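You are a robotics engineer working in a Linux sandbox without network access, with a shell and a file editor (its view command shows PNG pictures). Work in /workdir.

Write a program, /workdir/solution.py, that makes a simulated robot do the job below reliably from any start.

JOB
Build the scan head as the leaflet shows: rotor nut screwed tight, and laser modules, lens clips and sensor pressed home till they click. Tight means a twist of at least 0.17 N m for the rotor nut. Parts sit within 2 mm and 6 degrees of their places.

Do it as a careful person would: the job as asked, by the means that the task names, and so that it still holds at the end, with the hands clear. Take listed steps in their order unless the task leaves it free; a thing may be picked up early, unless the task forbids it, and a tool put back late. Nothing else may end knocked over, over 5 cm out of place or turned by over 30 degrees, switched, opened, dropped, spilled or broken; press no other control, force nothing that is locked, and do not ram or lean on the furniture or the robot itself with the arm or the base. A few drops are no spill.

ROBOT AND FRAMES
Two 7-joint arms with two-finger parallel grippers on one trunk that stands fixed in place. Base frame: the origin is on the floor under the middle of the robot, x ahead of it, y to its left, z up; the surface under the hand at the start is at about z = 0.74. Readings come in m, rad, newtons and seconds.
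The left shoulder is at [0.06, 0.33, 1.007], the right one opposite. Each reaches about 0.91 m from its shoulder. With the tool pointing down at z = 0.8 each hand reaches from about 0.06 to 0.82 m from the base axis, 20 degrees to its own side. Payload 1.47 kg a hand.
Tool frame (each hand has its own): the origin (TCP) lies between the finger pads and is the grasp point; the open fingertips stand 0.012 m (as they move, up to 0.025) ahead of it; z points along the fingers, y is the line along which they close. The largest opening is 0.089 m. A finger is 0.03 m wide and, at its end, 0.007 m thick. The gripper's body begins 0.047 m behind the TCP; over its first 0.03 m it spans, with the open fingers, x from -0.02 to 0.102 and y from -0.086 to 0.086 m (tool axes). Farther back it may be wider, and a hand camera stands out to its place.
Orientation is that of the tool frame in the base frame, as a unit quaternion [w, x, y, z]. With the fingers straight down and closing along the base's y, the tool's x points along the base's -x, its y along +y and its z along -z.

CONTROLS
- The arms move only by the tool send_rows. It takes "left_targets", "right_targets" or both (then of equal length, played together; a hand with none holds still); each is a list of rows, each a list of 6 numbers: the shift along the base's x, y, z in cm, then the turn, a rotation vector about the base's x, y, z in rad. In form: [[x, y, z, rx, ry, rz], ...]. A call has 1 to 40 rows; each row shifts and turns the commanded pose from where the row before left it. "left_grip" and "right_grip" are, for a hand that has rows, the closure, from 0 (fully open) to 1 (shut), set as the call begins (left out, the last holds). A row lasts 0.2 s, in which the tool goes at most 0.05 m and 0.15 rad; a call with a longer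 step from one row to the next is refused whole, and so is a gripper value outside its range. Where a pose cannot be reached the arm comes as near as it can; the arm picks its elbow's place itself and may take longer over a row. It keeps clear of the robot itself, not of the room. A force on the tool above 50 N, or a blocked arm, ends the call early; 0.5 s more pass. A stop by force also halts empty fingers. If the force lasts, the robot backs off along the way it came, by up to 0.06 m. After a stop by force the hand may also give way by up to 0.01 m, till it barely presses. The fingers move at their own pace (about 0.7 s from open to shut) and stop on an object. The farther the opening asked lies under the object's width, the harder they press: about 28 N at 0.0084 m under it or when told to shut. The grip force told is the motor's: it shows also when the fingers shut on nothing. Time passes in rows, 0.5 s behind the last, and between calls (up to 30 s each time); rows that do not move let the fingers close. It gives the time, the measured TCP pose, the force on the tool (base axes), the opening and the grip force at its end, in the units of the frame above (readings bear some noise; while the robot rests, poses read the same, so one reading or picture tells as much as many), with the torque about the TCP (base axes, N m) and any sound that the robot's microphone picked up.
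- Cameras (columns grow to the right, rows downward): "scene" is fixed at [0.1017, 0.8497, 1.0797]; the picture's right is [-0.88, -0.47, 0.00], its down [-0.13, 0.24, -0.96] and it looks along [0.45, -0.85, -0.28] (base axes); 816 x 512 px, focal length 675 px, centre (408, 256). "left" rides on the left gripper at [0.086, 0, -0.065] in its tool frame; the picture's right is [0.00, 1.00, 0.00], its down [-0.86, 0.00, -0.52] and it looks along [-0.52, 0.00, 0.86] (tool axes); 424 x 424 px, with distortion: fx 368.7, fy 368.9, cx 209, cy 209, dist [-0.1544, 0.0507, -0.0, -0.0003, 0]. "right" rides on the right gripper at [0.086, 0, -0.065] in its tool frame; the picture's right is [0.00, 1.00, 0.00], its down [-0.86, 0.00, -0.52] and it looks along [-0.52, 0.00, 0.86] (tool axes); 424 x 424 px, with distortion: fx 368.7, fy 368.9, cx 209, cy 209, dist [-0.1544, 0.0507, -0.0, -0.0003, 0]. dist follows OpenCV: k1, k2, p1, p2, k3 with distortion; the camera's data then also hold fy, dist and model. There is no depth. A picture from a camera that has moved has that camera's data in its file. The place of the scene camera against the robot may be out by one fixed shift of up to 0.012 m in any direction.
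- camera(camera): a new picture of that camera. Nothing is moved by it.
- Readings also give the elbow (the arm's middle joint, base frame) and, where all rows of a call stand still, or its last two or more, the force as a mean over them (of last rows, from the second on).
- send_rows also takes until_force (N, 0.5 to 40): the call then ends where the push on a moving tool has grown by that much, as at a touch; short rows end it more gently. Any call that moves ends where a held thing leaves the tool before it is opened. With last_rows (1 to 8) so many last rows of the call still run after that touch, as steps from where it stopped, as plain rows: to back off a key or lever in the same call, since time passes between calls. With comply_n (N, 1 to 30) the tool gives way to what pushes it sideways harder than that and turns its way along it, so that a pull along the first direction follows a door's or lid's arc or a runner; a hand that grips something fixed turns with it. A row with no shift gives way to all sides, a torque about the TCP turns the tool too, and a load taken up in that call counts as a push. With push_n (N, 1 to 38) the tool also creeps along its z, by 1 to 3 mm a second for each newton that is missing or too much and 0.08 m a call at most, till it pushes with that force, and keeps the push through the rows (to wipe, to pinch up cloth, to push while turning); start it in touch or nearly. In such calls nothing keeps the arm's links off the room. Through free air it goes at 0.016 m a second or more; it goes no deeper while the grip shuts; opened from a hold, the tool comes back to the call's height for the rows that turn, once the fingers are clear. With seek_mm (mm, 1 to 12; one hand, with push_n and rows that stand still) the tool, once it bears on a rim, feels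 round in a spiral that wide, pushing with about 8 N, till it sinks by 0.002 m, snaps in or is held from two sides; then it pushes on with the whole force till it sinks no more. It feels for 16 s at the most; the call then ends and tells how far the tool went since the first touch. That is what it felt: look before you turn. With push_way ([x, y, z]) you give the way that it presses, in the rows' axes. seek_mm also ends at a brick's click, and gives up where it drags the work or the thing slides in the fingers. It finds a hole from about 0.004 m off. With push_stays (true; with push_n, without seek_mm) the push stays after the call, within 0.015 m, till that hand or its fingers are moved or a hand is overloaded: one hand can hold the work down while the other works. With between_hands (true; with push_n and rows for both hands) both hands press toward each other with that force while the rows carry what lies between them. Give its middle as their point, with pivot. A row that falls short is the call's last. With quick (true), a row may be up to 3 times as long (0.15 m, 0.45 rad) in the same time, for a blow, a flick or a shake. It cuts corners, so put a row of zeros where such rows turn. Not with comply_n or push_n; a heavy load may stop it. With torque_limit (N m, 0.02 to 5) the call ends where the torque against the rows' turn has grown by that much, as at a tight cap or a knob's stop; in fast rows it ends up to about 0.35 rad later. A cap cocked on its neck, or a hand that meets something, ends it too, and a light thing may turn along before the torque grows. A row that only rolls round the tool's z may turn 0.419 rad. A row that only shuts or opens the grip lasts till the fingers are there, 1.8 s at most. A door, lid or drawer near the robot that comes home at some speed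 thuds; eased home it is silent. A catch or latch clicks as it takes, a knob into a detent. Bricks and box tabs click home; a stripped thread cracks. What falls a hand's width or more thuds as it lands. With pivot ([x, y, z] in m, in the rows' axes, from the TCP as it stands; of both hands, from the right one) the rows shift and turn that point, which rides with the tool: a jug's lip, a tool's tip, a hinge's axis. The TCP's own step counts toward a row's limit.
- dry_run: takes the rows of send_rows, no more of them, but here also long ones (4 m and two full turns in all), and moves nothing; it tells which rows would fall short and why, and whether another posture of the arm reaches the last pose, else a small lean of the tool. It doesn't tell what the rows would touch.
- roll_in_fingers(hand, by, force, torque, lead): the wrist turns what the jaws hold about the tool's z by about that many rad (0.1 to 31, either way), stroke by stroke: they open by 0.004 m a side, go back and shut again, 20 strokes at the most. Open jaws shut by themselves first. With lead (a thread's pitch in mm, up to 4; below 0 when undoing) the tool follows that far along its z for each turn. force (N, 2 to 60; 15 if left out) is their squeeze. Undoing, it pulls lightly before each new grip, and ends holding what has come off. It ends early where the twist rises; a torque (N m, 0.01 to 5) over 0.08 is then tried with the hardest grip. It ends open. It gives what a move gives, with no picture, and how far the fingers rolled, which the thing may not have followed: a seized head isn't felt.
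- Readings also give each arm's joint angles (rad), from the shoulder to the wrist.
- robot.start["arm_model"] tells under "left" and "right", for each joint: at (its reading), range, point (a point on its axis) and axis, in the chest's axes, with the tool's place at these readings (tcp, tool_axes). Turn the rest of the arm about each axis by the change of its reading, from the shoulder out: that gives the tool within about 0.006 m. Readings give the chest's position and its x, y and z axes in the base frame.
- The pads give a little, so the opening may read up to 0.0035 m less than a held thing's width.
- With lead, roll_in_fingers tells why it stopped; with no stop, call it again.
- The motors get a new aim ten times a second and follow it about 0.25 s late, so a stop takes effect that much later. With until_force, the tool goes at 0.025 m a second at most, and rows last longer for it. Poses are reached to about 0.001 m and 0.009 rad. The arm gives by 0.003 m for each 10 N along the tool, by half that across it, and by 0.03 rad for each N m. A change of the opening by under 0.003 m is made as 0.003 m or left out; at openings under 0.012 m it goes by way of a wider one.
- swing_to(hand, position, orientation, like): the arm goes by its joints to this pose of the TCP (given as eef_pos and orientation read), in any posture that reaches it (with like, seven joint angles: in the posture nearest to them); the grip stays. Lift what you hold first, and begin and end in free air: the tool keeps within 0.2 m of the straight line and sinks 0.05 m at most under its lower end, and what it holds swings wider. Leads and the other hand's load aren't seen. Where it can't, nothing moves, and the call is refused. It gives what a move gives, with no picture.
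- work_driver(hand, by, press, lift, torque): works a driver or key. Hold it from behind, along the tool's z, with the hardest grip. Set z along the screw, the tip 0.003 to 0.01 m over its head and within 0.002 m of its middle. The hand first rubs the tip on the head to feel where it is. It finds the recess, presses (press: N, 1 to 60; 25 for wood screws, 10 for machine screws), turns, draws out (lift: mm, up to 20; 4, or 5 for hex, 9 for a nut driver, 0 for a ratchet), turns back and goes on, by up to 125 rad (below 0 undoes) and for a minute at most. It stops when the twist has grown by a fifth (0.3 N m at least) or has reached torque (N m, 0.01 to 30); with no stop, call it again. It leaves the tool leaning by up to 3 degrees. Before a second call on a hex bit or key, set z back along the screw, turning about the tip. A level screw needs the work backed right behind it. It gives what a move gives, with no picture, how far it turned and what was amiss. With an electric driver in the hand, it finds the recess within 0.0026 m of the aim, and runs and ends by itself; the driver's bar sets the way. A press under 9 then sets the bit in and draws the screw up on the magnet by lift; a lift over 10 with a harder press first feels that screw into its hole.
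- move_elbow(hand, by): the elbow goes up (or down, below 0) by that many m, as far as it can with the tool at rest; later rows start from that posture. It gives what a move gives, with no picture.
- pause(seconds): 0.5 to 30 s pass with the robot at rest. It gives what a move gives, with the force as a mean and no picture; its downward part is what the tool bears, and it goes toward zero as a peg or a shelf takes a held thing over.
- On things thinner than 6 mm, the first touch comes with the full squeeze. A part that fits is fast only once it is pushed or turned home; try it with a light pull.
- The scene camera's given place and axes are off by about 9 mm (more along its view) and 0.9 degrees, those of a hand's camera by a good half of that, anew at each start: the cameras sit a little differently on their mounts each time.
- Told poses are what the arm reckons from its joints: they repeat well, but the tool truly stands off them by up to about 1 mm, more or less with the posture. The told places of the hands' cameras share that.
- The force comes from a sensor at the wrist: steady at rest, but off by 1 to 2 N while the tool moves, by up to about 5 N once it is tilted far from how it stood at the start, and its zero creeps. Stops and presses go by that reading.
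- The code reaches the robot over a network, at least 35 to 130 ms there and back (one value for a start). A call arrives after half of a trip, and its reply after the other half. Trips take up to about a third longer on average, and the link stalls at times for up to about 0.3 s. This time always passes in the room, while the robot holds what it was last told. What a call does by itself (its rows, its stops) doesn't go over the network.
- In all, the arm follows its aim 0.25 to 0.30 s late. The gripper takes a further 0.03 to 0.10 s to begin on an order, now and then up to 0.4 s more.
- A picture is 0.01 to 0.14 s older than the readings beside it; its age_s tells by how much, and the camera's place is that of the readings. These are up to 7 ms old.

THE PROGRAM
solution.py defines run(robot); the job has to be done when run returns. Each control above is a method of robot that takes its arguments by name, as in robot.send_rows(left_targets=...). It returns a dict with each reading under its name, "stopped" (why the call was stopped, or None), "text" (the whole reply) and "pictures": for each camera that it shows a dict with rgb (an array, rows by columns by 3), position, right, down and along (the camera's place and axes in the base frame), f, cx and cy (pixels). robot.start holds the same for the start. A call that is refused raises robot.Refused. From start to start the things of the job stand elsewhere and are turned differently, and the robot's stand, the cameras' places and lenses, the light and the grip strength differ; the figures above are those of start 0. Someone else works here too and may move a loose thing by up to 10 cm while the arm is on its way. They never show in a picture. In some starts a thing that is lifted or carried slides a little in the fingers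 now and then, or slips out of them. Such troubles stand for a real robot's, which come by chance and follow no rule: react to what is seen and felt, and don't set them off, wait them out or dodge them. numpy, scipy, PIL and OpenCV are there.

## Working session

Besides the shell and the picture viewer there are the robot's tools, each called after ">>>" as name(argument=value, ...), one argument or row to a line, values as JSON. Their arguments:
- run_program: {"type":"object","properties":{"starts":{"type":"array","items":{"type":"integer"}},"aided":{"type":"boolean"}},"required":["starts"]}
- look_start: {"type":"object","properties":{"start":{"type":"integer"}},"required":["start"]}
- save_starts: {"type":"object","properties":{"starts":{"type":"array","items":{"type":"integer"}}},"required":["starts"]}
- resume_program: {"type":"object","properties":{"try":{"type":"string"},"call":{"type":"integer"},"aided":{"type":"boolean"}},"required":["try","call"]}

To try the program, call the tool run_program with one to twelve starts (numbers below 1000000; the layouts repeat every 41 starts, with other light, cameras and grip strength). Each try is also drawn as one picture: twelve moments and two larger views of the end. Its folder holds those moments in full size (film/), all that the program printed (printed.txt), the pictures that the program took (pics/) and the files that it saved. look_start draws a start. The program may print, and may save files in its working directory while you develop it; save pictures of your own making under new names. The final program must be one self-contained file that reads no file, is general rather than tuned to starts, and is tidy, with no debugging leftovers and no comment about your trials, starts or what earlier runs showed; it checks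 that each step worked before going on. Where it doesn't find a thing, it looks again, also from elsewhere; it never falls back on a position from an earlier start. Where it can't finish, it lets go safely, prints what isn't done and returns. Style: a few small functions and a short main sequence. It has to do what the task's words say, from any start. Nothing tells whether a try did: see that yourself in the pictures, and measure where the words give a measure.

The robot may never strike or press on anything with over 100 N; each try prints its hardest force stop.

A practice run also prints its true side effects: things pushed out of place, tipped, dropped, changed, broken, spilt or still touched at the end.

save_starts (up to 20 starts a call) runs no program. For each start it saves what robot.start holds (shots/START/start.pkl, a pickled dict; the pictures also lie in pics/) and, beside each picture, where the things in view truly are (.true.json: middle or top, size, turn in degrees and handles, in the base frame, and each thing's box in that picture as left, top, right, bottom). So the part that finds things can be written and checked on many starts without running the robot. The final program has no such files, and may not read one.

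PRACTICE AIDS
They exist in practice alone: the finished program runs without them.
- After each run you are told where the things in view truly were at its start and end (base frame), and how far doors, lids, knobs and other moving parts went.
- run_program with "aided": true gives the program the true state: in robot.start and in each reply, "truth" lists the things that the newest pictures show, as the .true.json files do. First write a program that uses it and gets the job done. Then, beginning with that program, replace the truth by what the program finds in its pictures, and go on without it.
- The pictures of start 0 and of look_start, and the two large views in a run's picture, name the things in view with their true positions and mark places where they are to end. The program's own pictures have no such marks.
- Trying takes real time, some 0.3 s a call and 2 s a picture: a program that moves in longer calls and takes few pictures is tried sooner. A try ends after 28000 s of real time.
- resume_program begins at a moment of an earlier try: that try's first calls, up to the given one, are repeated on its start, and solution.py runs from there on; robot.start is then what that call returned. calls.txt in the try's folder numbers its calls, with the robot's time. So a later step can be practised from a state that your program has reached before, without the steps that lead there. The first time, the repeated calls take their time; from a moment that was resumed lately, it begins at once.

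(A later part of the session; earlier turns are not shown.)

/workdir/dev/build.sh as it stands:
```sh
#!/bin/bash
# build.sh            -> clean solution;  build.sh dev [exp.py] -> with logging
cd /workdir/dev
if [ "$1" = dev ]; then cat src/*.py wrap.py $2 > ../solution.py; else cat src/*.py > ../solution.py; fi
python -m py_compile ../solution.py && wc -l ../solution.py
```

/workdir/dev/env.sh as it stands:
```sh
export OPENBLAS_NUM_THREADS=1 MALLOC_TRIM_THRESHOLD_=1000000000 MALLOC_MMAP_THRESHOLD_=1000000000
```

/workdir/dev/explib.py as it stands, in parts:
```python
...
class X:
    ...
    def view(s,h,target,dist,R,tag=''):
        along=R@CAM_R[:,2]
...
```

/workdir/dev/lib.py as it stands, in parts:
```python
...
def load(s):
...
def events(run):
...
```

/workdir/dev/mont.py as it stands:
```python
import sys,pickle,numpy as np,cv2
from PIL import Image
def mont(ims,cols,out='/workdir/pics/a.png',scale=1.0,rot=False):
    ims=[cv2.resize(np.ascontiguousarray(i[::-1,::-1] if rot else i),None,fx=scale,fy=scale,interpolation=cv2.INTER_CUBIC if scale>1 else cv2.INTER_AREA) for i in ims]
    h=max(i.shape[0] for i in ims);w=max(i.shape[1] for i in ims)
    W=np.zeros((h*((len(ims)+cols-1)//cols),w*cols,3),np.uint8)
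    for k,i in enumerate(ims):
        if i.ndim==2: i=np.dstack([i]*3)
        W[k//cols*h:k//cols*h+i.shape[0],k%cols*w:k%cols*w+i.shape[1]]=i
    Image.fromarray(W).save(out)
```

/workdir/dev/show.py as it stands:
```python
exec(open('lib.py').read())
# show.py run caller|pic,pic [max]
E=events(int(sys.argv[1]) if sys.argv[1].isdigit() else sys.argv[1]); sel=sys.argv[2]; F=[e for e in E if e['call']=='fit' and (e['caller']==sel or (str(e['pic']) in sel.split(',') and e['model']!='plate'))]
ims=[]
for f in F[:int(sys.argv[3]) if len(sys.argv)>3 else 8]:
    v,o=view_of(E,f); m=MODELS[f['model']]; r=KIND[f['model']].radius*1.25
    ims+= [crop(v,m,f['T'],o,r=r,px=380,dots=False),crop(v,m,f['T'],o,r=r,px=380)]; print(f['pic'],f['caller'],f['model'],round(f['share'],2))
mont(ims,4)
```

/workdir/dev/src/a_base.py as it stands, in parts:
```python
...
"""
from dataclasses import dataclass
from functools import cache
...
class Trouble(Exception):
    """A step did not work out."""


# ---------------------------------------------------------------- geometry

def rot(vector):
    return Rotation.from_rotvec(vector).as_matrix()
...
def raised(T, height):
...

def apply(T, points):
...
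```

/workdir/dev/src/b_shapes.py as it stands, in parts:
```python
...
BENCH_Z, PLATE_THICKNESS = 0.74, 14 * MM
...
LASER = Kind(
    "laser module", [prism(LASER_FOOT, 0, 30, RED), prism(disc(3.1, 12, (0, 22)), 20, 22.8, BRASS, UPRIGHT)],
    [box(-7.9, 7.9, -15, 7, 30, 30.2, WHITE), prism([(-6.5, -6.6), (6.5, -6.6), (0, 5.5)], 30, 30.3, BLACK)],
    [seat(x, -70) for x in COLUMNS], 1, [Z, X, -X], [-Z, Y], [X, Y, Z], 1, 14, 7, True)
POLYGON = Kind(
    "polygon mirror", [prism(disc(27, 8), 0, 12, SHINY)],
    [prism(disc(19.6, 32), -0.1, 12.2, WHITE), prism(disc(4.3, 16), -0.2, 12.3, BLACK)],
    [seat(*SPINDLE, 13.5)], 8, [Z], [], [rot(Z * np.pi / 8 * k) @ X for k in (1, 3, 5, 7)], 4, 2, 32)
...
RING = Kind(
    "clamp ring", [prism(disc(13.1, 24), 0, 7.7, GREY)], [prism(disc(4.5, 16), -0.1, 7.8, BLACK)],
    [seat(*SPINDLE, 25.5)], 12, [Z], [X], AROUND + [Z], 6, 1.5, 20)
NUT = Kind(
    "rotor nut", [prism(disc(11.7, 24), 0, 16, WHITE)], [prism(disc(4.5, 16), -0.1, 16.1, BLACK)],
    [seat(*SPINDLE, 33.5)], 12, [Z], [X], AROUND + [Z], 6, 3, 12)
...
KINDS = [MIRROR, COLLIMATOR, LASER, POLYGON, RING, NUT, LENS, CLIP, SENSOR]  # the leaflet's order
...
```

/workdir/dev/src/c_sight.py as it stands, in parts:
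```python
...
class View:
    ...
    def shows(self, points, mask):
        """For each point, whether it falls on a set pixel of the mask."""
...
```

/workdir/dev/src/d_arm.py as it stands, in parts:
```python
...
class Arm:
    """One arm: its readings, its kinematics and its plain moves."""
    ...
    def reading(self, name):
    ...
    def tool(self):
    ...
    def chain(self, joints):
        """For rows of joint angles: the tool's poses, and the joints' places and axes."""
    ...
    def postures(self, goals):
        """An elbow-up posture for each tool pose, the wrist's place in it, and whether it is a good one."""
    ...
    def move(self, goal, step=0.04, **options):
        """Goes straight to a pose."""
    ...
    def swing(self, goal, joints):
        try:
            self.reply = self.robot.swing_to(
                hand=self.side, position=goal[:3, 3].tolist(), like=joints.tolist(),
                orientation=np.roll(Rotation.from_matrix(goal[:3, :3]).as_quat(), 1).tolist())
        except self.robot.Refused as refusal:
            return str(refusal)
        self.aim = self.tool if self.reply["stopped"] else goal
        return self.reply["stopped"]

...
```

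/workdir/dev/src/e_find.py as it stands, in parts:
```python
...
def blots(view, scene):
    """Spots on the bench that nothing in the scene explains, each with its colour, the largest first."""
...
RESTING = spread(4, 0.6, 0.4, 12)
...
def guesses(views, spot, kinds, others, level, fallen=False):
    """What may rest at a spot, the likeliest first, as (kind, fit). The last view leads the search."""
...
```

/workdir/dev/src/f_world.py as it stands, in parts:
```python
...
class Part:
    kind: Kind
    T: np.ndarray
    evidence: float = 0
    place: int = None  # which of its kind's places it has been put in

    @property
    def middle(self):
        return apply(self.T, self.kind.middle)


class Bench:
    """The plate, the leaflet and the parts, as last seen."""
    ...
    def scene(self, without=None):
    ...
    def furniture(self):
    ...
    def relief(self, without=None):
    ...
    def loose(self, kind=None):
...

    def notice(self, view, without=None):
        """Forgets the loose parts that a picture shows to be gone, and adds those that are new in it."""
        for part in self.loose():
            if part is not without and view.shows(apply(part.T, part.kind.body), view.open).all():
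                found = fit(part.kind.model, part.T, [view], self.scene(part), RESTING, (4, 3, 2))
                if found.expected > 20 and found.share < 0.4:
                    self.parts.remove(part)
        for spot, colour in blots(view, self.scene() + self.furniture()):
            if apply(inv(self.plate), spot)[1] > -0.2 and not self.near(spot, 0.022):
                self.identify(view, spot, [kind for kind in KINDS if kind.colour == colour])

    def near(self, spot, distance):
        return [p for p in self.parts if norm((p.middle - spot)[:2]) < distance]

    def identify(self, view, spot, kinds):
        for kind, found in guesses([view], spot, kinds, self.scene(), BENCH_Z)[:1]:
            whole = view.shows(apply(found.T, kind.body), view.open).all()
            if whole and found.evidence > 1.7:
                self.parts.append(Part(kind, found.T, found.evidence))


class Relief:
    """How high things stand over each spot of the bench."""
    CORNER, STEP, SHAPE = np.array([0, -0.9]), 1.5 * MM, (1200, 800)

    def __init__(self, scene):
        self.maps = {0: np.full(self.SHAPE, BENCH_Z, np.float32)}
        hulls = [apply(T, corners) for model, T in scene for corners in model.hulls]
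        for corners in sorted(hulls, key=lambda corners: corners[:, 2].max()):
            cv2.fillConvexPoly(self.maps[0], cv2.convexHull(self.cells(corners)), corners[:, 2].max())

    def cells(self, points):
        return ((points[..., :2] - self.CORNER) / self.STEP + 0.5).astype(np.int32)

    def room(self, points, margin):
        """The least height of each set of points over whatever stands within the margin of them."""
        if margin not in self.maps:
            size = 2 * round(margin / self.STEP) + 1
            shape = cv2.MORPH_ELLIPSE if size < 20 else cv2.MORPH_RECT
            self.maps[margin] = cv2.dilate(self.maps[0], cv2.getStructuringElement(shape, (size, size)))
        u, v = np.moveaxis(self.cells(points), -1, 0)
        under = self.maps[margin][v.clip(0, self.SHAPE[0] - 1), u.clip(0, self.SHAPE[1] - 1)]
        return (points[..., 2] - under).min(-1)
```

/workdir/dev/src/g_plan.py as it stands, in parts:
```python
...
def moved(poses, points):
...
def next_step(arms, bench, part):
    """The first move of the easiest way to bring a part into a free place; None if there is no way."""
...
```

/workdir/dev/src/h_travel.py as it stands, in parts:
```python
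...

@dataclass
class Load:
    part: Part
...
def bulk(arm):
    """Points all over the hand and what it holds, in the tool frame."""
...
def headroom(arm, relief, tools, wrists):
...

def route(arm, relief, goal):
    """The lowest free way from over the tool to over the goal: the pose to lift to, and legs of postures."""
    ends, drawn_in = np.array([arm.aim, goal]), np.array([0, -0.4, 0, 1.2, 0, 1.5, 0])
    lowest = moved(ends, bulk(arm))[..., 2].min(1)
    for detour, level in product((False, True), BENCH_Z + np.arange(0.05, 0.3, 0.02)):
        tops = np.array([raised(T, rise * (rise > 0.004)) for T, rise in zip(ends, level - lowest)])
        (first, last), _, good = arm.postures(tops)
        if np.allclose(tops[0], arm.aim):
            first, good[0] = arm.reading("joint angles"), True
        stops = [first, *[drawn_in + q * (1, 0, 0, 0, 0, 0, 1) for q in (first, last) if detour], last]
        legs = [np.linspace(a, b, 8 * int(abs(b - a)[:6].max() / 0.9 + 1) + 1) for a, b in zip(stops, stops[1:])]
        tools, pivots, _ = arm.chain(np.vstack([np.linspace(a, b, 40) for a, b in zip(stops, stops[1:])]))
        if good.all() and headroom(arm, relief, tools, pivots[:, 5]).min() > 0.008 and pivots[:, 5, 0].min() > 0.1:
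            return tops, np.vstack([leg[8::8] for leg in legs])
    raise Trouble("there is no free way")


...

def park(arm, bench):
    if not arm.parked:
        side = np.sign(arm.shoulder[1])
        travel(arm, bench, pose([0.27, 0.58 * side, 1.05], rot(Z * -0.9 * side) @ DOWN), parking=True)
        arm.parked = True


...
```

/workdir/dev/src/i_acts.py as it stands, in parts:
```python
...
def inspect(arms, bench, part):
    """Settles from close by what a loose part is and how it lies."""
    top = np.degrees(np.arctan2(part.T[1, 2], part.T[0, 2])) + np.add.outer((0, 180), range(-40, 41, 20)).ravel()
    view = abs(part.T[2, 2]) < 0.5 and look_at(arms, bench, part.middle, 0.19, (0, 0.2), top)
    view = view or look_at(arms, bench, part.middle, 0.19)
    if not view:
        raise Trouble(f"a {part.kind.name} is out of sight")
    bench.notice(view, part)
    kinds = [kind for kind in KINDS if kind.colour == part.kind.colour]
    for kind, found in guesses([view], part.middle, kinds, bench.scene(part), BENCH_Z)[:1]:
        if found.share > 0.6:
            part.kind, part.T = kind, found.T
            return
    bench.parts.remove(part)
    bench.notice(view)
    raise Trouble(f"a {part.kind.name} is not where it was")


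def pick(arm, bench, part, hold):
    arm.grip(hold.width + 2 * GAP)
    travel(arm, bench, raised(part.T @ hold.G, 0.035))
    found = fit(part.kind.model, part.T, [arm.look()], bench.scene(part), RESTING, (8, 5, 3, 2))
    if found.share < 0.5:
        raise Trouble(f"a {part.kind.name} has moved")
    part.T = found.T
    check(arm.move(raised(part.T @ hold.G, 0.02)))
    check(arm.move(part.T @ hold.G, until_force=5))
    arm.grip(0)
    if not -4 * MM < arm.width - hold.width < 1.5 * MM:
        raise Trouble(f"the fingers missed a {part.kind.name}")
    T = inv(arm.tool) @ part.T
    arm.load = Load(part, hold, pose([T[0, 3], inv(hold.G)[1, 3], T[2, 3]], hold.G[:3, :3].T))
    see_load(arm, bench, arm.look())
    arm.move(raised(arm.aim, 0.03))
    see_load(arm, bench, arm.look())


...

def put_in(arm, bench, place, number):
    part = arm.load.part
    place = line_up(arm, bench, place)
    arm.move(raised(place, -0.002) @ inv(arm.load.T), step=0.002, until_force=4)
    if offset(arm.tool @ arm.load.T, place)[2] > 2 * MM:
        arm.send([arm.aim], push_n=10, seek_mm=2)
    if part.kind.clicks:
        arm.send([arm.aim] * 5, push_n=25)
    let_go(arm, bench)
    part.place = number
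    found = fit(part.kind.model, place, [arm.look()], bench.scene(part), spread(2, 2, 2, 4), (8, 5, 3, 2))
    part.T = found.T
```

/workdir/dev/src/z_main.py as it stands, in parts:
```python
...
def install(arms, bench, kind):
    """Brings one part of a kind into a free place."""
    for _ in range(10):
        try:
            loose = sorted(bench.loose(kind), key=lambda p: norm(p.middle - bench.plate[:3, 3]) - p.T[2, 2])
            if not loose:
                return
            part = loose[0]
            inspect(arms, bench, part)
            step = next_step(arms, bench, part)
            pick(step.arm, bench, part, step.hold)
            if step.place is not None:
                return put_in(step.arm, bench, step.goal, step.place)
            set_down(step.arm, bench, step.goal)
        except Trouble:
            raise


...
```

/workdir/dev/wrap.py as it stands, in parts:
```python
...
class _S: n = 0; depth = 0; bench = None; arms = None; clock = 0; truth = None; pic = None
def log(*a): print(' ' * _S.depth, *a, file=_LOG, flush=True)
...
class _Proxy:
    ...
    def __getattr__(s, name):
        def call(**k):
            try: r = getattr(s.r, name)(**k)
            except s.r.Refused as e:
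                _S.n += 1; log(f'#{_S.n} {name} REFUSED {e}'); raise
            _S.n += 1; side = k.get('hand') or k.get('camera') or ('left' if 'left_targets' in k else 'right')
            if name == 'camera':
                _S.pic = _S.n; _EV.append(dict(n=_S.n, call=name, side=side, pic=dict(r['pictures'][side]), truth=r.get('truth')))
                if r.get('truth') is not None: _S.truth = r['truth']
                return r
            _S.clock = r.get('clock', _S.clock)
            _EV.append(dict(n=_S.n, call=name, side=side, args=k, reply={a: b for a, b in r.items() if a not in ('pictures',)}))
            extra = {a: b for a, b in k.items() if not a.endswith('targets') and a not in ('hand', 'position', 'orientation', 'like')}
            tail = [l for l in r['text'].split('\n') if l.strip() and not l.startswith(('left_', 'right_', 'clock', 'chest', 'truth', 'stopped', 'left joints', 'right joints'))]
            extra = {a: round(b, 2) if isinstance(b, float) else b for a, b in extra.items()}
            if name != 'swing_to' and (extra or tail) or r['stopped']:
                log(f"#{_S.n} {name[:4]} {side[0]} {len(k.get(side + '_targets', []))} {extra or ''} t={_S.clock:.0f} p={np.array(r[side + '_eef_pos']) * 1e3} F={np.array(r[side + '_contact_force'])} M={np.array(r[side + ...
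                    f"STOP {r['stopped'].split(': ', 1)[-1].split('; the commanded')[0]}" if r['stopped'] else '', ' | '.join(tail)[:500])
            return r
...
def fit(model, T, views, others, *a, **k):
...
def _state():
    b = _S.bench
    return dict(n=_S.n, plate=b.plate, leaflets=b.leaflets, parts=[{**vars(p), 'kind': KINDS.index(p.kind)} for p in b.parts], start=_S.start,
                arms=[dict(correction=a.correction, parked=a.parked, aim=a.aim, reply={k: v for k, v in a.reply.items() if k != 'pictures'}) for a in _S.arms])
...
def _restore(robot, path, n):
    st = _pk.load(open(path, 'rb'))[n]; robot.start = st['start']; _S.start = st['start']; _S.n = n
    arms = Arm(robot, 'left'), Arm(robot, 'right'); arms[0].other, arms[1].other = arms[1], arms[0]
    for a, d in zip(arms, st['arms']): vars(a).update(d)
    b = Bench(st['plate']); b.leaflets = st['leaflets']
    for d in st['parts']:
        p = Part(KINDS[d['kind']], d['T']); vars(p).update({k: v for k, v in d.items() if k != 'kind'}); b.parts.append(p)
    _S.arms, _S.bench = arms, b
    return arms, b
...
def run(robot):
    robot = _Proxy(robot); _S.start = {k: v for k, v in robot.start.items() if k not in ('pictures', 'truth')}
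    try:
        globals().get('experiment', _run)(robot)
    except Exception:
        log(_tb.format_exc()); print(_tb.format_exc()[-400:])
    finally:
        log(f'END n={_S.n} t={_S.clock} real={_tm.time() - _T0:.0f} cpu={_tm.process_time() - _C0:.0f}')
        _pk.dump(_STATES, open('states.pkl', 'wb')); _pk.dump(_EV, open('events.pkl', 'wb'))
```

```bash
cd /workdir/dev; . ./env.sh; python - <<'E'
p='wrap.py'; s=open(p).read()
s=s.replace("log(f'#{_S.n} {name} REFUSED {e}'); raise","log(f'#{_S.n} {name} REFUSED {e}', {a: np.round(b, 3).tolist() if a != 'hand' else b for a, b in k.items()}, 'from', [a.reading('joint angles') for a in _S.arms or () if a.side == k.get('hand')]); raise")
s=s.replace("log(_tb.format_exc()); print(_tb.format_exc()[-400:])","log(_tb.format_exc()[-700:]); print(_tb.format_exc()[-100:])")
open(p,'w').write(s)
exec(open('lib.py').read())
E=events(13); r=[e for e in E if e['n']==227][0]['reply']; print(r['left_joint angles'],r['left_eef_pos'])
st=pickle.load(open('../runs/010_start0/states.pkl','rb'))[214]
class R: start=st['start']
arms=[Arm(R,'left'),Arm(R,'right')]; a=arms[0]
B=Bench(st['plate']); B.leaflets=st['leaflets']; B.parts=[Part(KINDS[d['kind']],d['T'],0,d['place']) for d in st['parts']]
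f=[e for e in E if e['call']=='fit' and e['caller']=='pick'][-1]
p=B.near(f['T'][:3,3],0.03)[0]; p.T=f['T0']
step=next_step(arms,B,p); print(step.goal[:3,3],step.hold.width)
a.reply=r; a.aim=a.tool; a.load=Load(p,step.hold,inv(step.hold.G))
tops,Q=route(a,B.relief(p),raised(step.goal,0.03)@step.hold.G); print(Q); print(a.chain(Q)[0][:,:3,3])
q=np.linspace(r['left_joint angles'],Q[0],6); print(a.chain(q)[0][:,:3,3])
E
tail -3 ../runs/013_start0/calls.txt
```

```text
[-0.023, 0.585, 0.002, 1.653, 0.344, 1.213, 0.679] [0.5887, 0.2721, 0.823]
[0.42 0.32 0.74] 0.0428
[[-0.24  0.78  0.    1.59  0.35  1.86 -2.88]]
[[0.43 0.33 0.82]]
[[0.59 0.27 0.82]
 [0.56 0.29 0.81]
 [0.52 0.3  0.8 ]
 [0.49 0.31 0.8 ]
 [0.46 0.32 0.81]
 [0.43 0.33 0.82]]
225 528.8 s send_rows
226 528.9 s camera
227 529.8 s send_rows
```

```bash
cd /workdir/dev; cat > x1.py <<'E'
def experiment(robot):
    now=robot.r.start
    arms, bench = _restore(robot, '/workdir/runs/010_start0/states.pkl', 214); a=arms[0]; a.reply=now; a.aim=a.tool
    q0=a.reading('joint angles'); q1=np.array([-0.24,0.78,0,1.59,0.35,1.86,-2.88])
    def go(q):
        t=_tm.time(); c=_S.clock; s=a.swing(a.chain(q[None])[0][0],q); log('swing',q,'->',s,a.reading('joint angles'),a.tool[:3,3],round(_tm.time()-t,1),round(_S.clock-c,1)); return s
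    for k in (0.25,0.5,0.75,0.9,1): go(q0+(q1-q0)*k)
    up=np.array([0,-0.25,0,0,0,0,0])
    go(a.reading('joint angles')+up); go(q1+up); go(q0+up); go(q1+up)
    for j in (-2.7,-2.9,-3.0,-3.1,-3.5): go(np.r_[(q1+up)[:6],j])
    log(robot.dry_run(left_targets=[[0,0,1,0,0,0]])['text'][-300:])
E
./build.sh dev x1.py
```

```text
1222 ../solution.py
```

>>> resume_program(
  try="013_start0",
  call=227,
)

```text
start 0: the program ran to its end; ended at 555 s after 15 calls; force stops 0; side effects: scan laser is still touched; picture: runs/014_start0/film.png
truly, at the start (base frame, m): collimator lens middle [0.319, 0.276, 0.756], turned -169.0 degrees; beam mirror middle [0.499, 0.381, 0.757], turned 56.0 degrees; collimator lens middle [0.24, 0.176, 0.756], turned 94.0 degrees; beam mirror middle [0.588, 0.023, 0.757], turned -124.0 degrees; collimator lens middle [0.557, 0.19, 0.756], turned -3.0 degrees; beam mirror middle [0.578, 0.065, 0.757], turned 0.0 degrees; collimator lens middle [0.405, 0.356, 0.756], turned 149.0 degrees; beam mirror middle [0.605, 0.156, 0.757], turned 11.0 degrees; polygon mirror middle [0.289, -0.193, 0.746], turned -94.0 degrees; clamp ring middle [0.25, -0.026, 0.744], turned -175.0 degrees; long scan lens middle [0.394, -0.151, 0.753], turned -62.0 degrees; laser module middle [0.344, 0.348, 0.75], turned 34.0 degrees; laser module middle [0.702, 0.305, 0.75], turned -136.0 degrees; laser module middle [0.581, 0.262, 0.75], turned -44.0 degrees; laser module middle [0.258, 0.355, 0.75], turned -103.0 degrees; rotor nut middle [0.493, -0.135, 0.748], turned 56.0 degrees
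truly, at the end (base frame, m): collimator lens middle [0.39, 0.115, 0.77], turned 90.0 degrees; beam mirror middle [0.445, 0.215, 0.771], turned -45.0 degrees; collimator lens middle [0.39, 0.165, 0.77], turned -90.0 degrees; beam mirror middle [0.445, 0.115, 0.771], turned -45.0 degrees; collimator lens middle [0.39, 0.215, 0.77], turned 90.0 degrees; beam mirror middle [0.445, 0.065, 0.771], turned -45.0 degrees; collimator lens middle [0.39, 0.065, 0.77], turned -90.0 degrees; beam mirror middle [0.445, 0.165, 0.771], turned -45.0 degrees; polygon mirror middle [0.289, -0.193, 0.746], turned -94.0 degrees; clamp ring middle [0.25, -0.026, 0.744], turned -175.0 degrees; long scan lens middle [0.394, -0.151, 0.753], turned -62.0 degrees; laser module middle [0.344, 0.348, 0.75], turned 34.0 degrees; laser module middle [0.702, 0.305, 0.75], turned -136.0 degrees; laser module middle [0.456, 0.326, 0.894], turned 21.0 degrees; laser module middle [0.258, 0.355, 0.75], turned -103.0 degrees; rotor nut middle [0.493, -0.135, 0.748], turned 56.0 degrees
                                                      ~^^^^^^^^^^^^^^^^^^^
KeyError: 'left_eef_pos'
```

```bash
cd /workdir; cut -c1-230 runs/014_*/log.txt | grep -v '^ *[>#]' | head -48
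```

```text
 swing [-0.08  0.63  0.    1.64  0.35  1.37 -0.21] -> None [-0.09  0.63  0.01  1.64  0.34  1.37 -0.2 ] [0.55 0.29 0.81] 0.8 531.8
 swing [-0.13  0.68  0.    1.62  0.35  1.54 -1.1 ] -> None [-0.13  0.68 -0.    1.62  0.35  1.54 -1.1 ] [0.51 0.31 0.8 ] 0.8 1.7
 swing [-0.19  0.73  0.    1.61  0.35  1.7  -1.99] -> None [-0.2   0.73  0.02  1.61  0.34  1.69 -1.98] [0.47 0.32 0.81] 0.8 1.8
 swing [-0.22  0.76  0.    1.6   0.35  1.8  -2.52] -> None [-0.25  0.76  0.04  1.6   0.34  1.79 -2.51] [0.45 0.33 0.81] 0.8 1.4
 swing [-0.24  0.78  0.    1.59  0.35  1.86 -2.88] -> None [-0.24  0.78 -0.    1.59  0.35  1.86 -2.88] [0.44 0.33 0.82] 0.5 1.2
 swing [-0.24  0.53 -0.    1.59  0.35  1.86 -2.88] -> None [-0.25  0.53  0.01  1.59  0.35  1.86 -2.87] [0.47 0.34 0.91] 0.5 1.2
 swing [-0.24  0.53  0.    1.59  0.35  1.86 -2.88] -> None [-0.26  0.53  0.02  1.59  0.35  1.86 -2.88] [0.47 0.34 0.91] 0.3 0.8
 swing [-0.02  0.33  0.    1.65  0.34  1.21  0.68] -> None [-0.01  0.34 -0.02  1.66  0.35  1.21  0.67] [0.62 0.27 0.96] 2.4 4.8
 swing [-0.24  0.53  0.    1.59  0.35  1.86 -2.88] -> None [-0.27  0.53  0.03  1.59  0.34  1.85 -2.87] [0.47 0.34 0.91] 2.7 4.8
 swing [-0.24  0.53  0.    1.59  0.35  1.86 -2.7 ] -> None [-0.24  0.53  0.    1.59  0.35  1.85 -2.7 ] [0.47 0.34 0.91] 0.5 1.0
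 swing [-0.24  0.53  0.    1.59  0.35  1.86 -2.9 ] -> None [-0.27  0.53  0.04  1.59  0.34  1.85 -2.89] [0.47 0.34 0.91] 0.4 1.0
 swing [-0.24  0.53  0.    1.59  0.35  1.86 -3.  ] -> None [-0.29  0.53  0.06  1.59  0.33  1.85 -2.98] [0.47 0.34 0.91] 0.4 0.9
 swing [-0.24  0.53  0.    1.59  0.35  1.86 -3.1 ] -> None [-0.35  0.53  0.13  1.59  0.31  1.84 -3.06] [0.47 0.34 0.91] 0.4 0.9
 swing [-0.24  0.53  0.    1.59  0.35  1.86 -3.5 ] -> None [-1.03  0.84  1.08  1.61 -0.11  1.79 -3.05] [0.47 0.34 0.91] 0.9 1.8
 ment', _run)(robot)
    ~~~~~~~~~~~~~~~~~~~~~~~~~~~~~~~~~^^^^^^^
  File "solution.py", line 1222, in experiment
    log(robot.dry_run(left_targets=[[0,0,1,0,0,0]])['text'][-300:])
        ~~~~~~~~~~~~~^^^^^^^^^^^^^^^^^^^^^^^^^^^^^^
  File "solution.py", line 1142, in call
    log(f"#{_S.n} {name[:4]} {side[0]} {len(k.get(side + '_targets', []))} {extra or ''} t={_S.clock:.0f} p={np.array(r[side + '_eef_pos']) * 1e3} F={np.array(r[side + '_contact_force'])} M={np.array(r[side + '_wrist_torque'])} w=
                                                                                                                      ~^^^^^^^^^^^^^^^^^^^
KeyError: 'left_eef_pos'

 END n=229 t=555.1 real=17 cpu=0
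```

```bash
cd /workdir/dev
python - <<'E'
p='src/d_arm.py'; s=open(p).read()
s=s.replace("""        except self.robot.Refused as refusal:
            return str(refusal)
""","""        except self.robot.Refused as refusal:
            raise NoWay(refusal)
""")
open(p,'w').write(s)
p='src/a_base.py'; s=open(p).read()
s=s.replace('''    """A step did not work out."""
''','''    """A step did not work out."""


class NoWay(Trouble):
    """The arm can't get there."""
''')
open(p,'w').write(s)
p='src/h_travel.py'; s=open(p).read()
a=s.index("def route("); b=s.index("def park(")
s=s[:a]+'''def route(arm, relief, goal, height):
    """The lowest free way from over the tool to over the goal: its two ends, and postures along it."""
    ends, drawn_in = np.array([arm.aim, goal]), np.array([0, -0.4, 0, 1.2, 0, 1.5, 0])
    lowest = moved(ends, bulk(arm))[..., 2].min(1)
    for detour, level in product((False, True), BENCH_Z + np.arange(height, 0.3, 0.02)):
        tops = np.array([raised(T, rise * (rise > 0.008)) for T, rise in zip(ends, level - lowest)])
        (first, last), _, good = arm.postures(tops)
        if np.allclose(tops[0], arm.aim):
            first, good[0] = arm.reading("joint angles"), True
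        stops = [first, *[drawn_in + q * (1, 0, 0, 0, 0, 0, 1) for q in (first, last) if detour], last]
        path = np.vstack([np.linspace(a, b, 16 * int(max(abs(b - a) / STRIDE) + 1) + 1)[1:] for a, b in zip(stops, stops[1:])])
        tools, pivots, _ = arm.chain(path)
        if (good.all() and pivots[:, 5, 0].min() > 0.1 and headroom(arm, relief, tools, pivots[:, 5]).min() > 0.008
                and moved(tools, bulk(arm))[..., 2].min() > BENCH_Z + height - 0.012):
            return tops, path[15::16]
    raise NoWay("there is no free way")


def check(stopped):
    if stopped:
        raise Trouble(f"a move was stopped: {stopped}")


def travel(arm, bench, goal, parking=False):
    """Takes the tool up, across and down to a pose, with the other arm out of the way."""
    if not parking:
        park(arm.other, bench)
    arm.parked, relief = False, bench.relief(arm.load and arm.load.part)
    for height in (0.05, 0.09, 0.15):
        with suppress(NoWay):
            (start, end), postures = route(arm, relief, goal, height)
            if not np.allclose(start, arm.aim):
                check(arm.move(start))
            for T, joints in zip([*arm.chain(postures)[0][:-1], end], postures):
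                check(arm.swing(T, joints))
            return np.allclose(end, goal) or check(arm.move(goal, until_force=8))
    arm.barred.append(arm.postures(goal[None])[0][0])
    raise NoWay("there is no free way")


'''+s[b:]
s=s.replace('''@dataclass
class Load:''','''STRIDE = np.array([0.9, 0.9, 0.9, 0.9, 0.9, 0.9, 3])  # rad a joint in one swing


@dataclass
class Load:''')
open(p,'w').write(s)
p='src/a_base.py'; s=open(p).read()
s=s.replace("from dataclasses","from contextlib import suppress\nfrom dataclasses")
open(p,'w').write(s)
E
cat > x1.py <<'E'
def experiment(robot):
    arms, bench = _restore(robot, '/workdir/runs/010_start0/states.pkl', 214)
    for kind in (LASER,):
        for _ in range(4): install(arms, bench, kind)
E
./build.sh dev x1.py
```

```text
1223 ../solution.py
```

>>> resume_program(
  try="010_start0",
  call=214,
  aided=true,
)

```text
start 0: the program ran to its end; ended at 728 s after 136 calls; force stops 0; side effects: none; picture: runs/015_start0/film.png
truly, at the start (base frame, m): collimator lens middle [0.319, 0.276, 0.756], turned -169.0 degrees; beam mirror middle [0.499, 0.381, 0.757], turned 56.0 degrees; collimator lens middle [0.24, 0.176, 0.756], turned 94.0 degrees; beam mirror middle [0.588, 0.023, 0.757], turned -124.0 degrees; collimator lens middle [0.557, 0.19, 0.756], turned -3.0 degrees; beam mirror middle [0.578, 0.065, 0.757], turned 0.0 degrees; collimator lens middle [0.405, 0.356, 0.756], turned 149.0 degrees; beam mirror middle [0.605, 0.156, 0.757], turned 11.0 degrees; polygon mirror middle [0.289, -0.193, 0.746], turned -94.0 degrees; clamp ring middle [0.25, -0.026, 0.744], turned -175.0 degrees; long scan lens middle [0.394, -0.151, 0.753], turned -62.0 degrees; laser module middle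 [0.344, 0.348, 0.75], turned 34.0 degrees; laser module middle [0.702, 0.305, 0.75], turned -136.0 degrees; laser module middle [0.581, 0.262, 0.75], turned -44.0 degrees; laser module middle [0.258, 0.355, 0.75], turned -103.0 degrees; rotor nut middle [0.493, -0.135, 0.748], turned 56.0 degrees
truly, at the end (base frame, m): collimator lens middle [0.39, 0.115, 0.77], turned 90.0 degrees; beam mirror middle [0.445, 0.215, 0.771], turned -45.0 degrees; collimator lens middle [0.39, 0.165, 0.77], turned -90.0 degrees; beam mirror middle [0.445, 0.115, 0.771], turned -45.0 degrees; collimator lens middle [0.39, 0.215, 0.77], turned 90.0 degrees; beam mirror middle [0.445, 0.065, 0.771], turned -45.0 degrees; collimator lens middle [0.39, 0.065, 0.77], turned -90.0 degrees; beam mirror middle [0.445, 0.165, 0.771], turned -45.0 degrees; polygon mirror middle [0.289, -0.193, 0.746], turned -94.0 degrees; clamp ring middle [0.25, -0.026, 0.744], turned -175.0 degrees; long scan lens middle [0.394, -0.151, 0.753], turned -62.0 degrees; laser module middle [0.332, 0.165, 0.769], turned -90.0 degrees; laser module middle [0.702, 0.305, 0.75], turned -136.0 degrees; laser module middle [0.332, 0.215, 0.769], turned -89.0 degrees; laser module middle [0.332, 0.115, 0.769], turned -90.0 degrees; rotor nut middle [0.493, -0.135, 0.748], turned 56.0 degrees
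```

```bash
cd /workdir; cut -c1-230 runs/015_*/log.txt | grep -v '^ *>' | head -42; tail -5 runs/015_*/log.txt | cut -c1-200
```

```text
   step ('left', 'lean', 25, 65, 'w', 0.0428, 'place', None, 3.79, 'at [581.23 261.82 749.63] up [1. 0. 0.] to [416.9  318.59 740.  ]')
   #217 send l 1 {'left_grip': 0.41} t=521 p=[581.3 274.2 847.6] F=[-0.3 -0.3 -0.2] M=[ 0.03 -0.05  0.  ] w=52.8  
   #219 send l 1 {'until_force': 8} t=524 p=[589.  271.6 807.2] F=[ 0.1 -0.5 -0.3] M=[ 0.05  0.01 -0.01] w=52.8  
   fit[pick] pic#220 share=0.90/178 moved=[ 0.08  0.58  0.62  0.32 -0.27  0.07] truth-prior=[-0.23  0.18  0.37] tilt=90 yaw=-44.0
   #222 send l 1 {'until_force': 5} t=527 p=[589.2 272.  772.4] F=[ 0.3 -0.4 -0.4] M=[ 0.02  0.04 -0.02] w=52.8  
   #223 send l 1 {'left_grip': 1.0} t=528 p=[589.2 272.1 772.5] F=[ 0.2 -0.4 -0.4] M=[ 0.04  0.02 -0.02] w=42.8  
   fit[see_load] pic#224 share=0.77/144 moved=[ 0.17  0.1   0.63  0.08 -0.09  0.5 ] truth-prior=[-0.62 -0.4   0.34] tilt=90 yaw=-3.0
   fit[see_load] pic#226 share=0.85/167 moved=[-0.23 -0.3   0.49  0.16 -0.03  0.38] truth-prior=[ 0.03 -0.26  0.18] tilt=90 yaw=-31.0
   #230 send l 2 {'until_force': 8} t=540 p=[434.1 331.7 797.7] F=[ 0.8 -0.7 -1.2] M=[ 0.01  0.09 -0.14] w=42.8  
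   fit[see_load] pic#231 share=0.88/176 moved=[ 0.3   0.21 -1.5   1.05 -0.76 -0.02] truth-prior=[ 0.3   0.21 -0.88] tilt=1 yaw=35.0
   #233 send l 9 {'until_force': 3} t=543 p=[433.9 332.4 768.4] F=[ 0.8 -0.6 -0.4] M=[-0.03  0.11 -0.13] w=42.8 STOP the force on the tool changed by as much as was asked 
   #234 send l 1 {'left_grip': 0.41} t=544 p=[433.9 332.3 768.4] F=[ 0.8 -0.7 -0.7] M=[-0.01  0.1  -0.13] w=53.2  
   step ('left', 'lean', 0, 0, 'w', 0.02, 'place', 0, 0.22, 'at [416.   319.11 755.4 ] up [ 0. -0.  1.] to [330.56 215.47 753.57]')
   #239 send l 1 {'left_grip': 0.66} t=552 p=[403.7 316.4 852.9] F=[-0.3 -0.2 -0.4] M=[ 0.02 -0.06  0.  ] w=30.0  
   fit[pick] pic#242 share=0.73/192 moved=[-0.22  0.73  0.27  0.05  0.04 -0.1 ] truth-prior=[ 0.    0.89 -0.4 ] tilt=0 yaw=35.0
   #244 send l 1 {'until_force': 5} t=561 p=[415.8 319.5 781.3] F=[-0.1 -0.2 -0.4] M=[ 0.01 -0.04  0.01] w=30.0  
   #245 send l 1 {'left_grip': 1.0} t=562 p=[415.7 319.5 781.3] F=[-0.3 -0.2 -0.2] M=[ 0.02 -0.02  0.01] w=20.0  
   fit[see_load] pic#246 share=0.48/137 moved=[ 0.37 -0.66  0.47 -0.54 -0.56  0.37] truth-prior=[0.48 0.06 0.19] tilt=0 yaw=35.0
   fit[see_load] pic#248 share=0.43/162 moved=[ 1.02 -1.64 -0.23 -1.08 -0.9   0.17] truth-prior=[ 0.49 -0.97  0.22] tilt=0 yaw=35.0
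   #251 send l 1 {'until_force': 8} t=568 p=[331.3 215.5 812.9] F=[-0.3 -0.1 -0.7] M=[ 0.01 -0.06  0.01] w=20.0  
   fit[see_load] pic#252 share=0.59/166 moved=[-0.95  0.05  0.23 -0.13  0.76  0.22] truth-prior=[-0.94  0.64  0.5 ] tilt=0 yaw=-90.0
   fit[line_up] pic#252 share=0.95/371 moved=[-0.27 -0.67  0.27 -0.11 -0.05  0.05] 
   #253 send l 1 {'until_force': 4} t=570 p=[330.8 215.  804.4] F=[-0.2 -0.2 -0.9] M=[ 0.02 -0.05  0.01] w=20.0  
   fit[see_load] pic#254 share=0.53/161 moved=[-0.54  0.06  0.48 -0.11  0.56  0.13] truth-prior=[-0.57  0.33  0.03] tilt=0 yaw=-90.0
   fit[line_up] pic#254 share=0.94/332 moved=[-0.14 -0.63  0.41 -0.18 -0.06  0.08] 
   #255 send l 7 {'until_force': 4} t=571 p=[331.4 214.6 800.9] F=[ 0.   0.1 -0.5] M=[ 0.01 -0.08  0.  ] w=20.0 STOP the force on the tool changed by as much as was asked 
   #256 send l 1 {'push_n': 10, 'seek_mm': 2} t=584 p=[331.5 215.  796.3] F=[ 0.2 -0.2 -0.8] M=[ 0.01 -0.07  0.01] w=20.0 STOP it sank and bears again, or is held from two sides the left tool went since the first touch: [-0.0001, 
   #257 send l 5 {'push_n': 25} t=585 p=[332.6 214.8 792. ] F=[-5.7  5.8 21.1] M=[ 0.15  0.14 -0.12] w=20.0  
   #258 send l 1 {'left_grip': 0.66} t=587 p=[332.5 215.  792.1] F=[-0.3 -0.1 -0.3] M=[ 0.   -0.06  0.  ] w=30.0  
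   fit[put_in] pic#260 share=0.83/172 moved=[ 0.78  0.09  1.24  0.26 -0.33  0.77] truth-prior=[0.39 0.2  0.53] tilt=0 yaw=-89.0
  state kept at call 260
   step ('left', 'lean', 25, 65, 'w', 0.0428, 'place', None, 3.83, 'at [344.9  347.69 750.09] up [1. 0. 0.] to [376.32 428.89 740.  ]')
   #263 send l 1 {'left_grip': 0.41} t=599 p=[356.1 345.6 847.4] F=[-0.2 -0.3 -0.4] M=[ 0.04 -0.04  0.  ] w=53.2  
   #265 send l 1 {'until_force': 8} t=603 p=[337.  357.6 808.1] F=[ 0.1 -0.7 -1. ] M=[ 0.04 -0.04  0.03] w=53.2  
   fit[pick] pic#266 share=0.85/178 moved=[-0.86  0.73  0.2  -0.07 -0.25  0.04] truth-prior=[-0.9   0.31 -0.09] tilt=90 yaw=34.0
   #268 send l 1 {'until_force': 5} t=605 p=[336.4 358.7 772.8] F=[ 0.3 -0.8 -1.1] M=[0.05 0.   0.01] w=53.2  
   #269 send l 1 {'left_grip': 1.0} t=607 p=[336.2 358.7 772.7] F=[ 0.2 -0.8 -1. ] M=[ 0.04 -0.01  0.01] w=42.8  
   fit[see_load] pic#270 share=0.76/145 moved=[-0.05  0.08  0.76  0.52  0.23  0.41] truth-prior=[-0.21 -0.55  0.34] tilt=90 yaw=35.0
   fit[see_load] pic#272 share=0.82/168 moved=[ 0.31 -0.48  0.51  0.54  0.48  0.3 ] truth-prior=[-0.24 -0.34  1.22] tilt=90 yaw=-43.0
   #276 send l 2 {'until_force': 8} t=615 p=[389.7 410.6 797.5] F=[-0.2  0.5 -1.2] M=[0.02 0.01 0.02] w=42.8  
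   fit[see_load] pic#277 share=0.89/173 moved=[ 0.26 -0.31 -1.67 -0.21 -0.7  -0.18] truth-prior=[-0.42  0.06 -0.66] tilt=0 yaw=-57.0
   #279 send l 8 {'until_force': 3} t=618 p=[389.6 410.4 768.6] F=[-0.4  0.6  0. ] M=[-0.01 -0.03  0.01] w=42.8 STOP the force on the tool changed by as much as was asked 
   fit[put_in] pic#350 share=0.82/176 moved=[ 1.31  0.42  1.15  0.47 -0.22 -0.57] truth-prior=[0.62 0.5  0.31] tilt=0 yaw=-90.0
  state kept at call 350
 > install ['laser module'] n=350 real=139 cpu=39
  state kept at call 350
 END n=350 t=727.6 real=139 cpu=39
```

```bash
cd /workdir/dev; . ./env.sh; grep -E "push_n|until_force': 4|put_in\]" ../runs/015_start0/log.txt | cut -c1-300; python - <<'E'
exec(open('lib.py').read())
E=events(15)
print([e for e in E if e['n']==257][0]['reply']['text'][-700:]); print({k for e in E if 'reply' in e for k in e['reply']})
for r in (10,15):
  S=pickle.load(open(f'../runs/0{r}_start0/states.pkl','rb'))
  for n,st in S.items(): print(n,[(KINDS[d['kind']].name[:4],np.round(d['T'][:2,3],2).tolist()) for d in st['parts'] if d['place'] is None and d['kind'] in (2,7,8)])
E
```

```text
   #253 send l 1 {'until_force': 4} t=570 p=[330.8 215.  804.4] F=[-0.2 -0.2 -0.9] M=[ 0.02 -0.05  0.01] w=20.0  
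   #255 send l 7 {'until_force': 4} t=571 p=[331.4 214.6 800.9] F=[ 0.   0.1 -0.5] M=[ 0.01 -0.08  0.  ] w=20.0 STOP the force on the tool changed by as much as was asked 
   #256 send l 1 {'push_n': 10, 'seek_mm': 2} t=584 p=[331.5 215.  796.3] F=[ 0.2 -0.2 -0.8] M=[ 0.01 -0.07  0.01] w=20.0 STOP it sank and bears again, or is held from two sides the left tool went since the first touch: [-0.0001, 0.0001, -0.0042] | heard: snap
   #257 send l 5 {'push_n': 25} t=585 p=[332.6 214.8 792. ] F=[-5.7  5.8 21.1] M=[ 0.15  0.14 -0.12] w=20.0  
   fit[put_in] pic#260 share=0.83/172 moved=[ 0.78  0.09  1.24  0.26 -0.33  0.77] truth-prior=[0.39 0.2  0.53] tilt=0 yaw=-89.0
   #298 send l 1 {'until_force': 4} t=640 p=[330.7 165.1 803.7] F=[-0.1 -0.2 -1. ] M=[ 0.01 -0.04  0.  ] w=20.0  
   #300 send l 7 {'until_force': 4} t=641 p=[331.5 164.8 801.8] F=[-0.1  0.  -1.1] M=[ 0.03 -0.06  0.01] w=20.0 STOP the force on the tool changed by as much as was asked 
   #301 send l 1 {'push_n': 10, 'seek_mm': 2} t=650 p=[331.1 164.5 797.5] F=[ 0.4  0.4 -0.5] M=[ 0.06 -0.04 -0.04] w=20.0 STOP it sank and bears again, or is held from two sides the left tool went since the first touch: [-0.0004, -0.0002, -0.0018]
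   #302 send l 5 {'push_n': 25} t=651 p=[332.1 164.6 791.9] F=[-6.5  5.4 20.9] M=[ 0.18  0.16 -0.02] w=20.0  heard: snap
   fit[put_in] pic#305 share=0.83/174 moved=[ 1.3   0.2   0.74  0.56 -0.38 -0.22] truth-prior=[0.55 0.24 0.45] tilt=0 yaw=-90.0
   #343 send l 1 {'until_force': 4} t=709 p=[331.5 114.9 804. ] F=[ 0.2  0.7 -0.2] M=[ 0.03 -0.08  0.02] w=20.0  
   #345 send l 7 {'until_force': 4} t=711 p=[331.5 115.  802. ] F=[-0.3  0.2 -0.4] M=[ 0.02 -0.07  0.  ] w=20.0 STOP the force on the tool changed by as much as was asked 
   #346 send l 1 {'push_n': 10, 'seek_mm': 2} t=723 p=[331.8 115.2 797.4] F=[ 0.1 -0.3 -0.5] M=[-0.04  0.    0.01] w=20.0 STOP it sank and bears again, or is held from two sides the left tool went since the first touch: [0.0002, 0.0003, -0.0042] | heard: snap
   #347 send l 5 {'push_n': 25} t=725 p=[332.9 114.9 793. ] F=[-6.6  6.4 21. ] M=[0.16 0.15 0.01] w=20.0  
   fit[put_in] pic#350 share=0.82/176 moved=[ 1.31  0.42  1.15  0.47 -0.22 -0.57] truth-prior=[0.62 0.5  0.31] tilt=0 yaw=-90.0
: [0.15, 0.14, -0.12]
left_width: 0.02
left_grasp_force: 27.7
left_joint angles: [0.382, -0.209, 0.021, 2.862, 0.002, 0.487, 0.421]
left_elbow: [0.051, 0.3328, 1.3048]
right_eef_pos: [0.2698, -0.5792, 1.0499]
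right_orientation: [0.0, -0.435, 0.9, -0.001]
right_contact_force: [0.0, 0.6, 0.4]
right_mean force: [-0.01, 0.65, 0.33]
right_wrist_torque: [-0.1, 0.01, 0.01]
right_width: 0.0228
right_grasp_force: 0.1
right_joint angles: [-0.857, -0.525, -0.009, 2.29, -0.005, 1.375, 1.377]
right_elbow: [-0.0071, -0.2541, 1.2871]
left joints allow a turn about the tool's z of: [3.665, -2.793]
chest position: [-0.0004, 0.0001, 1.007]
chest axes: [[1.0, 0.0, 0.0004], [0.0, 1.0, 0.0], [-0.0004, 0.0, 1.0]]
{'stopped in row 7 (left hand)', 'truth', 'left_eef_pos', 'stopped in row 3 (left hand)', 'right_width', 'left_elbow', 'right_joint angles', 'right_contact_force', 'chest position', 'right_eef_pos', 'left_wrist_torque', 'stopped in row 4 (left hand)', 'left_joint angles', 'text', 'left_contact_force', 'right_mean force', 'left_orientation', 'chest axes', 'stopped in row 1 (left hand)', 'the left tool went since the first touch', 'left_grasp_force', "left joints allow a turn about the tool's z of", 'right_elbow', 'right_wrist_torque', 'right_orientation', 'stopped', 'right_grasp_force', 'left_mean force', 'left_width', 'heard', 'clock'}
152 [('lens', [0.24, 0.06]), ('lase', [0.57, 0.25]), ('lase', [0.69, 0.32]), ('lase', [0.24, 0.36]), ('lase', [0.35, 0.34]), ('lens', [0.25, -0.31])]
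176 [('lens', [0.24, 0.06]), ('lase', [0.57, 0.25]), ('lase', [0.69, 0.32]), ('lase', [0.24, 0.36]), ('lase', [0.35, 0.34]), ('lens', [0.25, -0.31])]
195 [('lens', [0.24, 0.06]), ('lase', [0.57, 0.25]), ('lase', [0.69, 0.32]), ('lase', [0.24, 0.36]), ('lase', [0.35, 0.34]), ('lens', [0.25, -0.31])]
214 [('lens', [0.24, 0.06]), ('lase', [0.57, 0.25]), ('lase', [0.69, 0.32]), ('lase', [0.24, 0.36]), ('lase', [0.35, 0.34]), ('lens', [0.25, -0.31])]
260 [('lens', [0.24, 0.06]), ('lase', [0.69, 0.32]), ('lase', [0.24, 0.36]), ('lase', [0.35, 0.34]), ('lens', [0.25, -0.31])]
305 [('lens', [0.24, 0.06]), ('lase', [0.69, 0.32]), ('lase', [0.24, 0.36]), ('lens', [0.25, -0.31])]
350 [('lens', [0.24, 0.06]), ('lens', [0.25, -0.31])]
```

```bash
cd /workdir/dev; python - <<'E'
p='src/f_world.py'; s=open(p).read()
a=s.index("    def notice("); b=s.index("class Relief")
s=s[:a]+'''    def near(self, spot, distance):
        return [p for p in self.parts if norm((p.middle - spot)[:2]) < distance]

    def notice(self, view, without=None, fallen=False):
        """Brings the loose parts up to date with a picture, and adds those that are new in it."""
        for part in self.loose():
            if part is not without and view.shows(apply(part.T, part.kind.body), view.open).all():
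                found = fit(part.kind.model, part.T, [view], self.scene(part), RESTING, (4, 3, 2))
                if found.expected > 20 and found.share < 0.4:
                    self.identify(view, part.middle, part.kind.colour, part, fallen)
        for spot, colour in blots(view, self.scene() + self.furniture()):
            if apply(inv(self.plate), spot)[1] > -0.2 and not self.near(spot, 0.022):
                self.identify(view, spot, colour, None, fallen)

    def identify(self, view, spot, colour, old, fallen):
        """Notes the part that a picture shows at a spot, in place of the old note. Returns it, if there is one."""
        kinds = [kind for kind in KINDS if kind.colour == colour]
        for kind, found in guesses([view], spot, kinds, self.scene(old), BENCH_Z, fallen)[:1]:
            if view.shows(apply(found.T, kind.body), view.open).all() and found.evidence > 1.7:
                self.parts = [p for p in self.parts if p is not old] + [Part(kind, found.T)]
                return self.parts[-1]


'''+s[b:]
s=s.replace("    evidence: float = 0\n","")
open(p,'w').write(s)
p='src/i_acts.py'; s=open(p).read()
a=s.index("    bench.notice(view, part)"); b=s.index("def pick(")
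s=s[:a]+'''    seen = bench.identify(view, part.middle, part.kind.colour, part, False)
    if not seen:
        bench.parts.remove(part)
    bench.notice(view, seen)
    if not seen or seen.kind is not part.kind:
        raise Trouble(f"a {part.kind.name} is not where it was")
    return seen


'''+s[b:]
s=s.replace("""    if part.kind.clicks:
""","""    if part.kind is NUT:
        screw(arm, bench, place)
    if part.kind.clicks and 'heard' not in arm.reply:
""")
s=s.replace("def put_in(","""def screw(arm, bench, place):
    raise Trouble('nut')


def put_in(""")
open(p,'w').write(s)
p='src/z_main.py'; s=open(p).read()
s=s.replace("""            part = loose[0]
            inspect(arms, bench, part)
""","""            part = inspect(arms, bench, loose[0])
""")
open(p,'w').write(s)
p='wrap.py'; s=open(p).read()
s=s.replace("if k != 'kind'}); b.parts","if k not in ('kind', 'evidence')}); b.parts")
s=s.replace("""            _S.clock = r.get""","""            if name == 'dry_run': return r
            _S.clock = r.get""")
open(p,'w').write(s)
E
cat > x1.py <<'E'
def experiment(robot):
    arms, bench = _restore(robot, '/workdir/runs/015_start0/states.pkl', 350)
    old=_pk.load(open('/workdir/runs/009_start0/states.pkl','rb'))[41]
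    for d in old['parts']:
        if d['kind']==8 or d['kind']==2 and d['T'][0,3]>0.65: bench.parts.append(Part(KINDS[d['kind']],d['T']))
    for kind in (LASER,POLYGON,RING,NUT): install(arms, bench, kind)
E
./build.sh dev x1.py
```

```text
1230 ../solution.py
```

>>> resume_program(
  try="015_start0",
  call=350,
  aided=true,
)

```text
start 0: the program ran to its end; ended at 955 s after 121 calls; force stops 0; side effects: none; picture: runs/016_start0/film.png
truly, at the start (base frame, m): collimator lens middle [0.319, 0.276, 0.756], turned -169.0 degrees; beam mirror middle [0.499, 0.381, 0.757], turned 56.0 degrees; collimator lens middle [0.24, 0.176, 0.756], turned 94.0 degrees; beam mirror middle [0.588, 0.023, 0.757], turned -124.0 degrees; collimator lens middle [0.557, 0.19, 0.756], turned -3.0 degrees; beam mirror middle [0.578, 0.065, 0.757], turned 0.0 degrees; collimator lens middle [0.405, 0.356, 0.756], turned 149.0 degrees; beam mirror middle [0.605, 0.156, 0.757], turned 11.0 degrees; polygon mirror middle [0.289, -0.193, 0.746], turned -94.0 degrees; clamp ring middle [0.25, -0.026, 0.744], turned -175.0 degrees; long scan lens middle [0.394, -0.151, 0.753], turned -62.0 degrees; laser module middle [0.344, 0.348, 0.75], turned 34.0 degrees; laser module middle [0.702, 0.305, 0.75], turned -136.0 degrees; laser module middle [0.581, 0.262, 0.75], turned -44.0 degrees; laser module middle [0.258, 0.355, 0.75], turned -103.0 degrees; rotor nut middle [0.493, -0.135, 0.748], turned 56.0 degrees
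truly, at the end (base frame, m): collimator lens middle [0.39, 0.115, 0.77], turned 90.0 degrees; beam mirror middle [0.445, 0.215, 0.771], turned -45.0 degrees; collimator lens middle [0.39, 0.165, 0.77], turned -90.0 degrees; beam mirror middle [0.445, 0.115, 0.771], turned -45.0 degrees; collimator lens middle [0.39, 0.215, 0.77], turned 90.0 degrees; beam mirror middle [0.445, 0.065, 0.771], turned -45.0 degrees; collimator lens middle [0.39, 0.065, 0.77], turned -90.0 degrees; beam mirror middle [0.445, 0.165, 0.771], turned -45.0 degrees; polygon mirror middle [0.462, -0.025, 0.774], turned 136.0 degrees; clamp ring middle [0.462, -0.025, 0.784], turned -80.0 degrees; long scan lens middle [0.394, -0.151, 0.753], turned -62.0 degrees; laser module middle [0.332, 0.165, 0.769], turned -91.0 degrees; laser module middle [0.332, 0.065, 0.77], turned -90.0 degrees; laser module middle [0.579, 0.264, 0.75], turned -26.0 degrees; laser module middle [0.332, 0.115, 0.769], turned -90.0 degrees; rotor nut middle [0.493, -0.135, 0.748], turned 56.0 degrees
```

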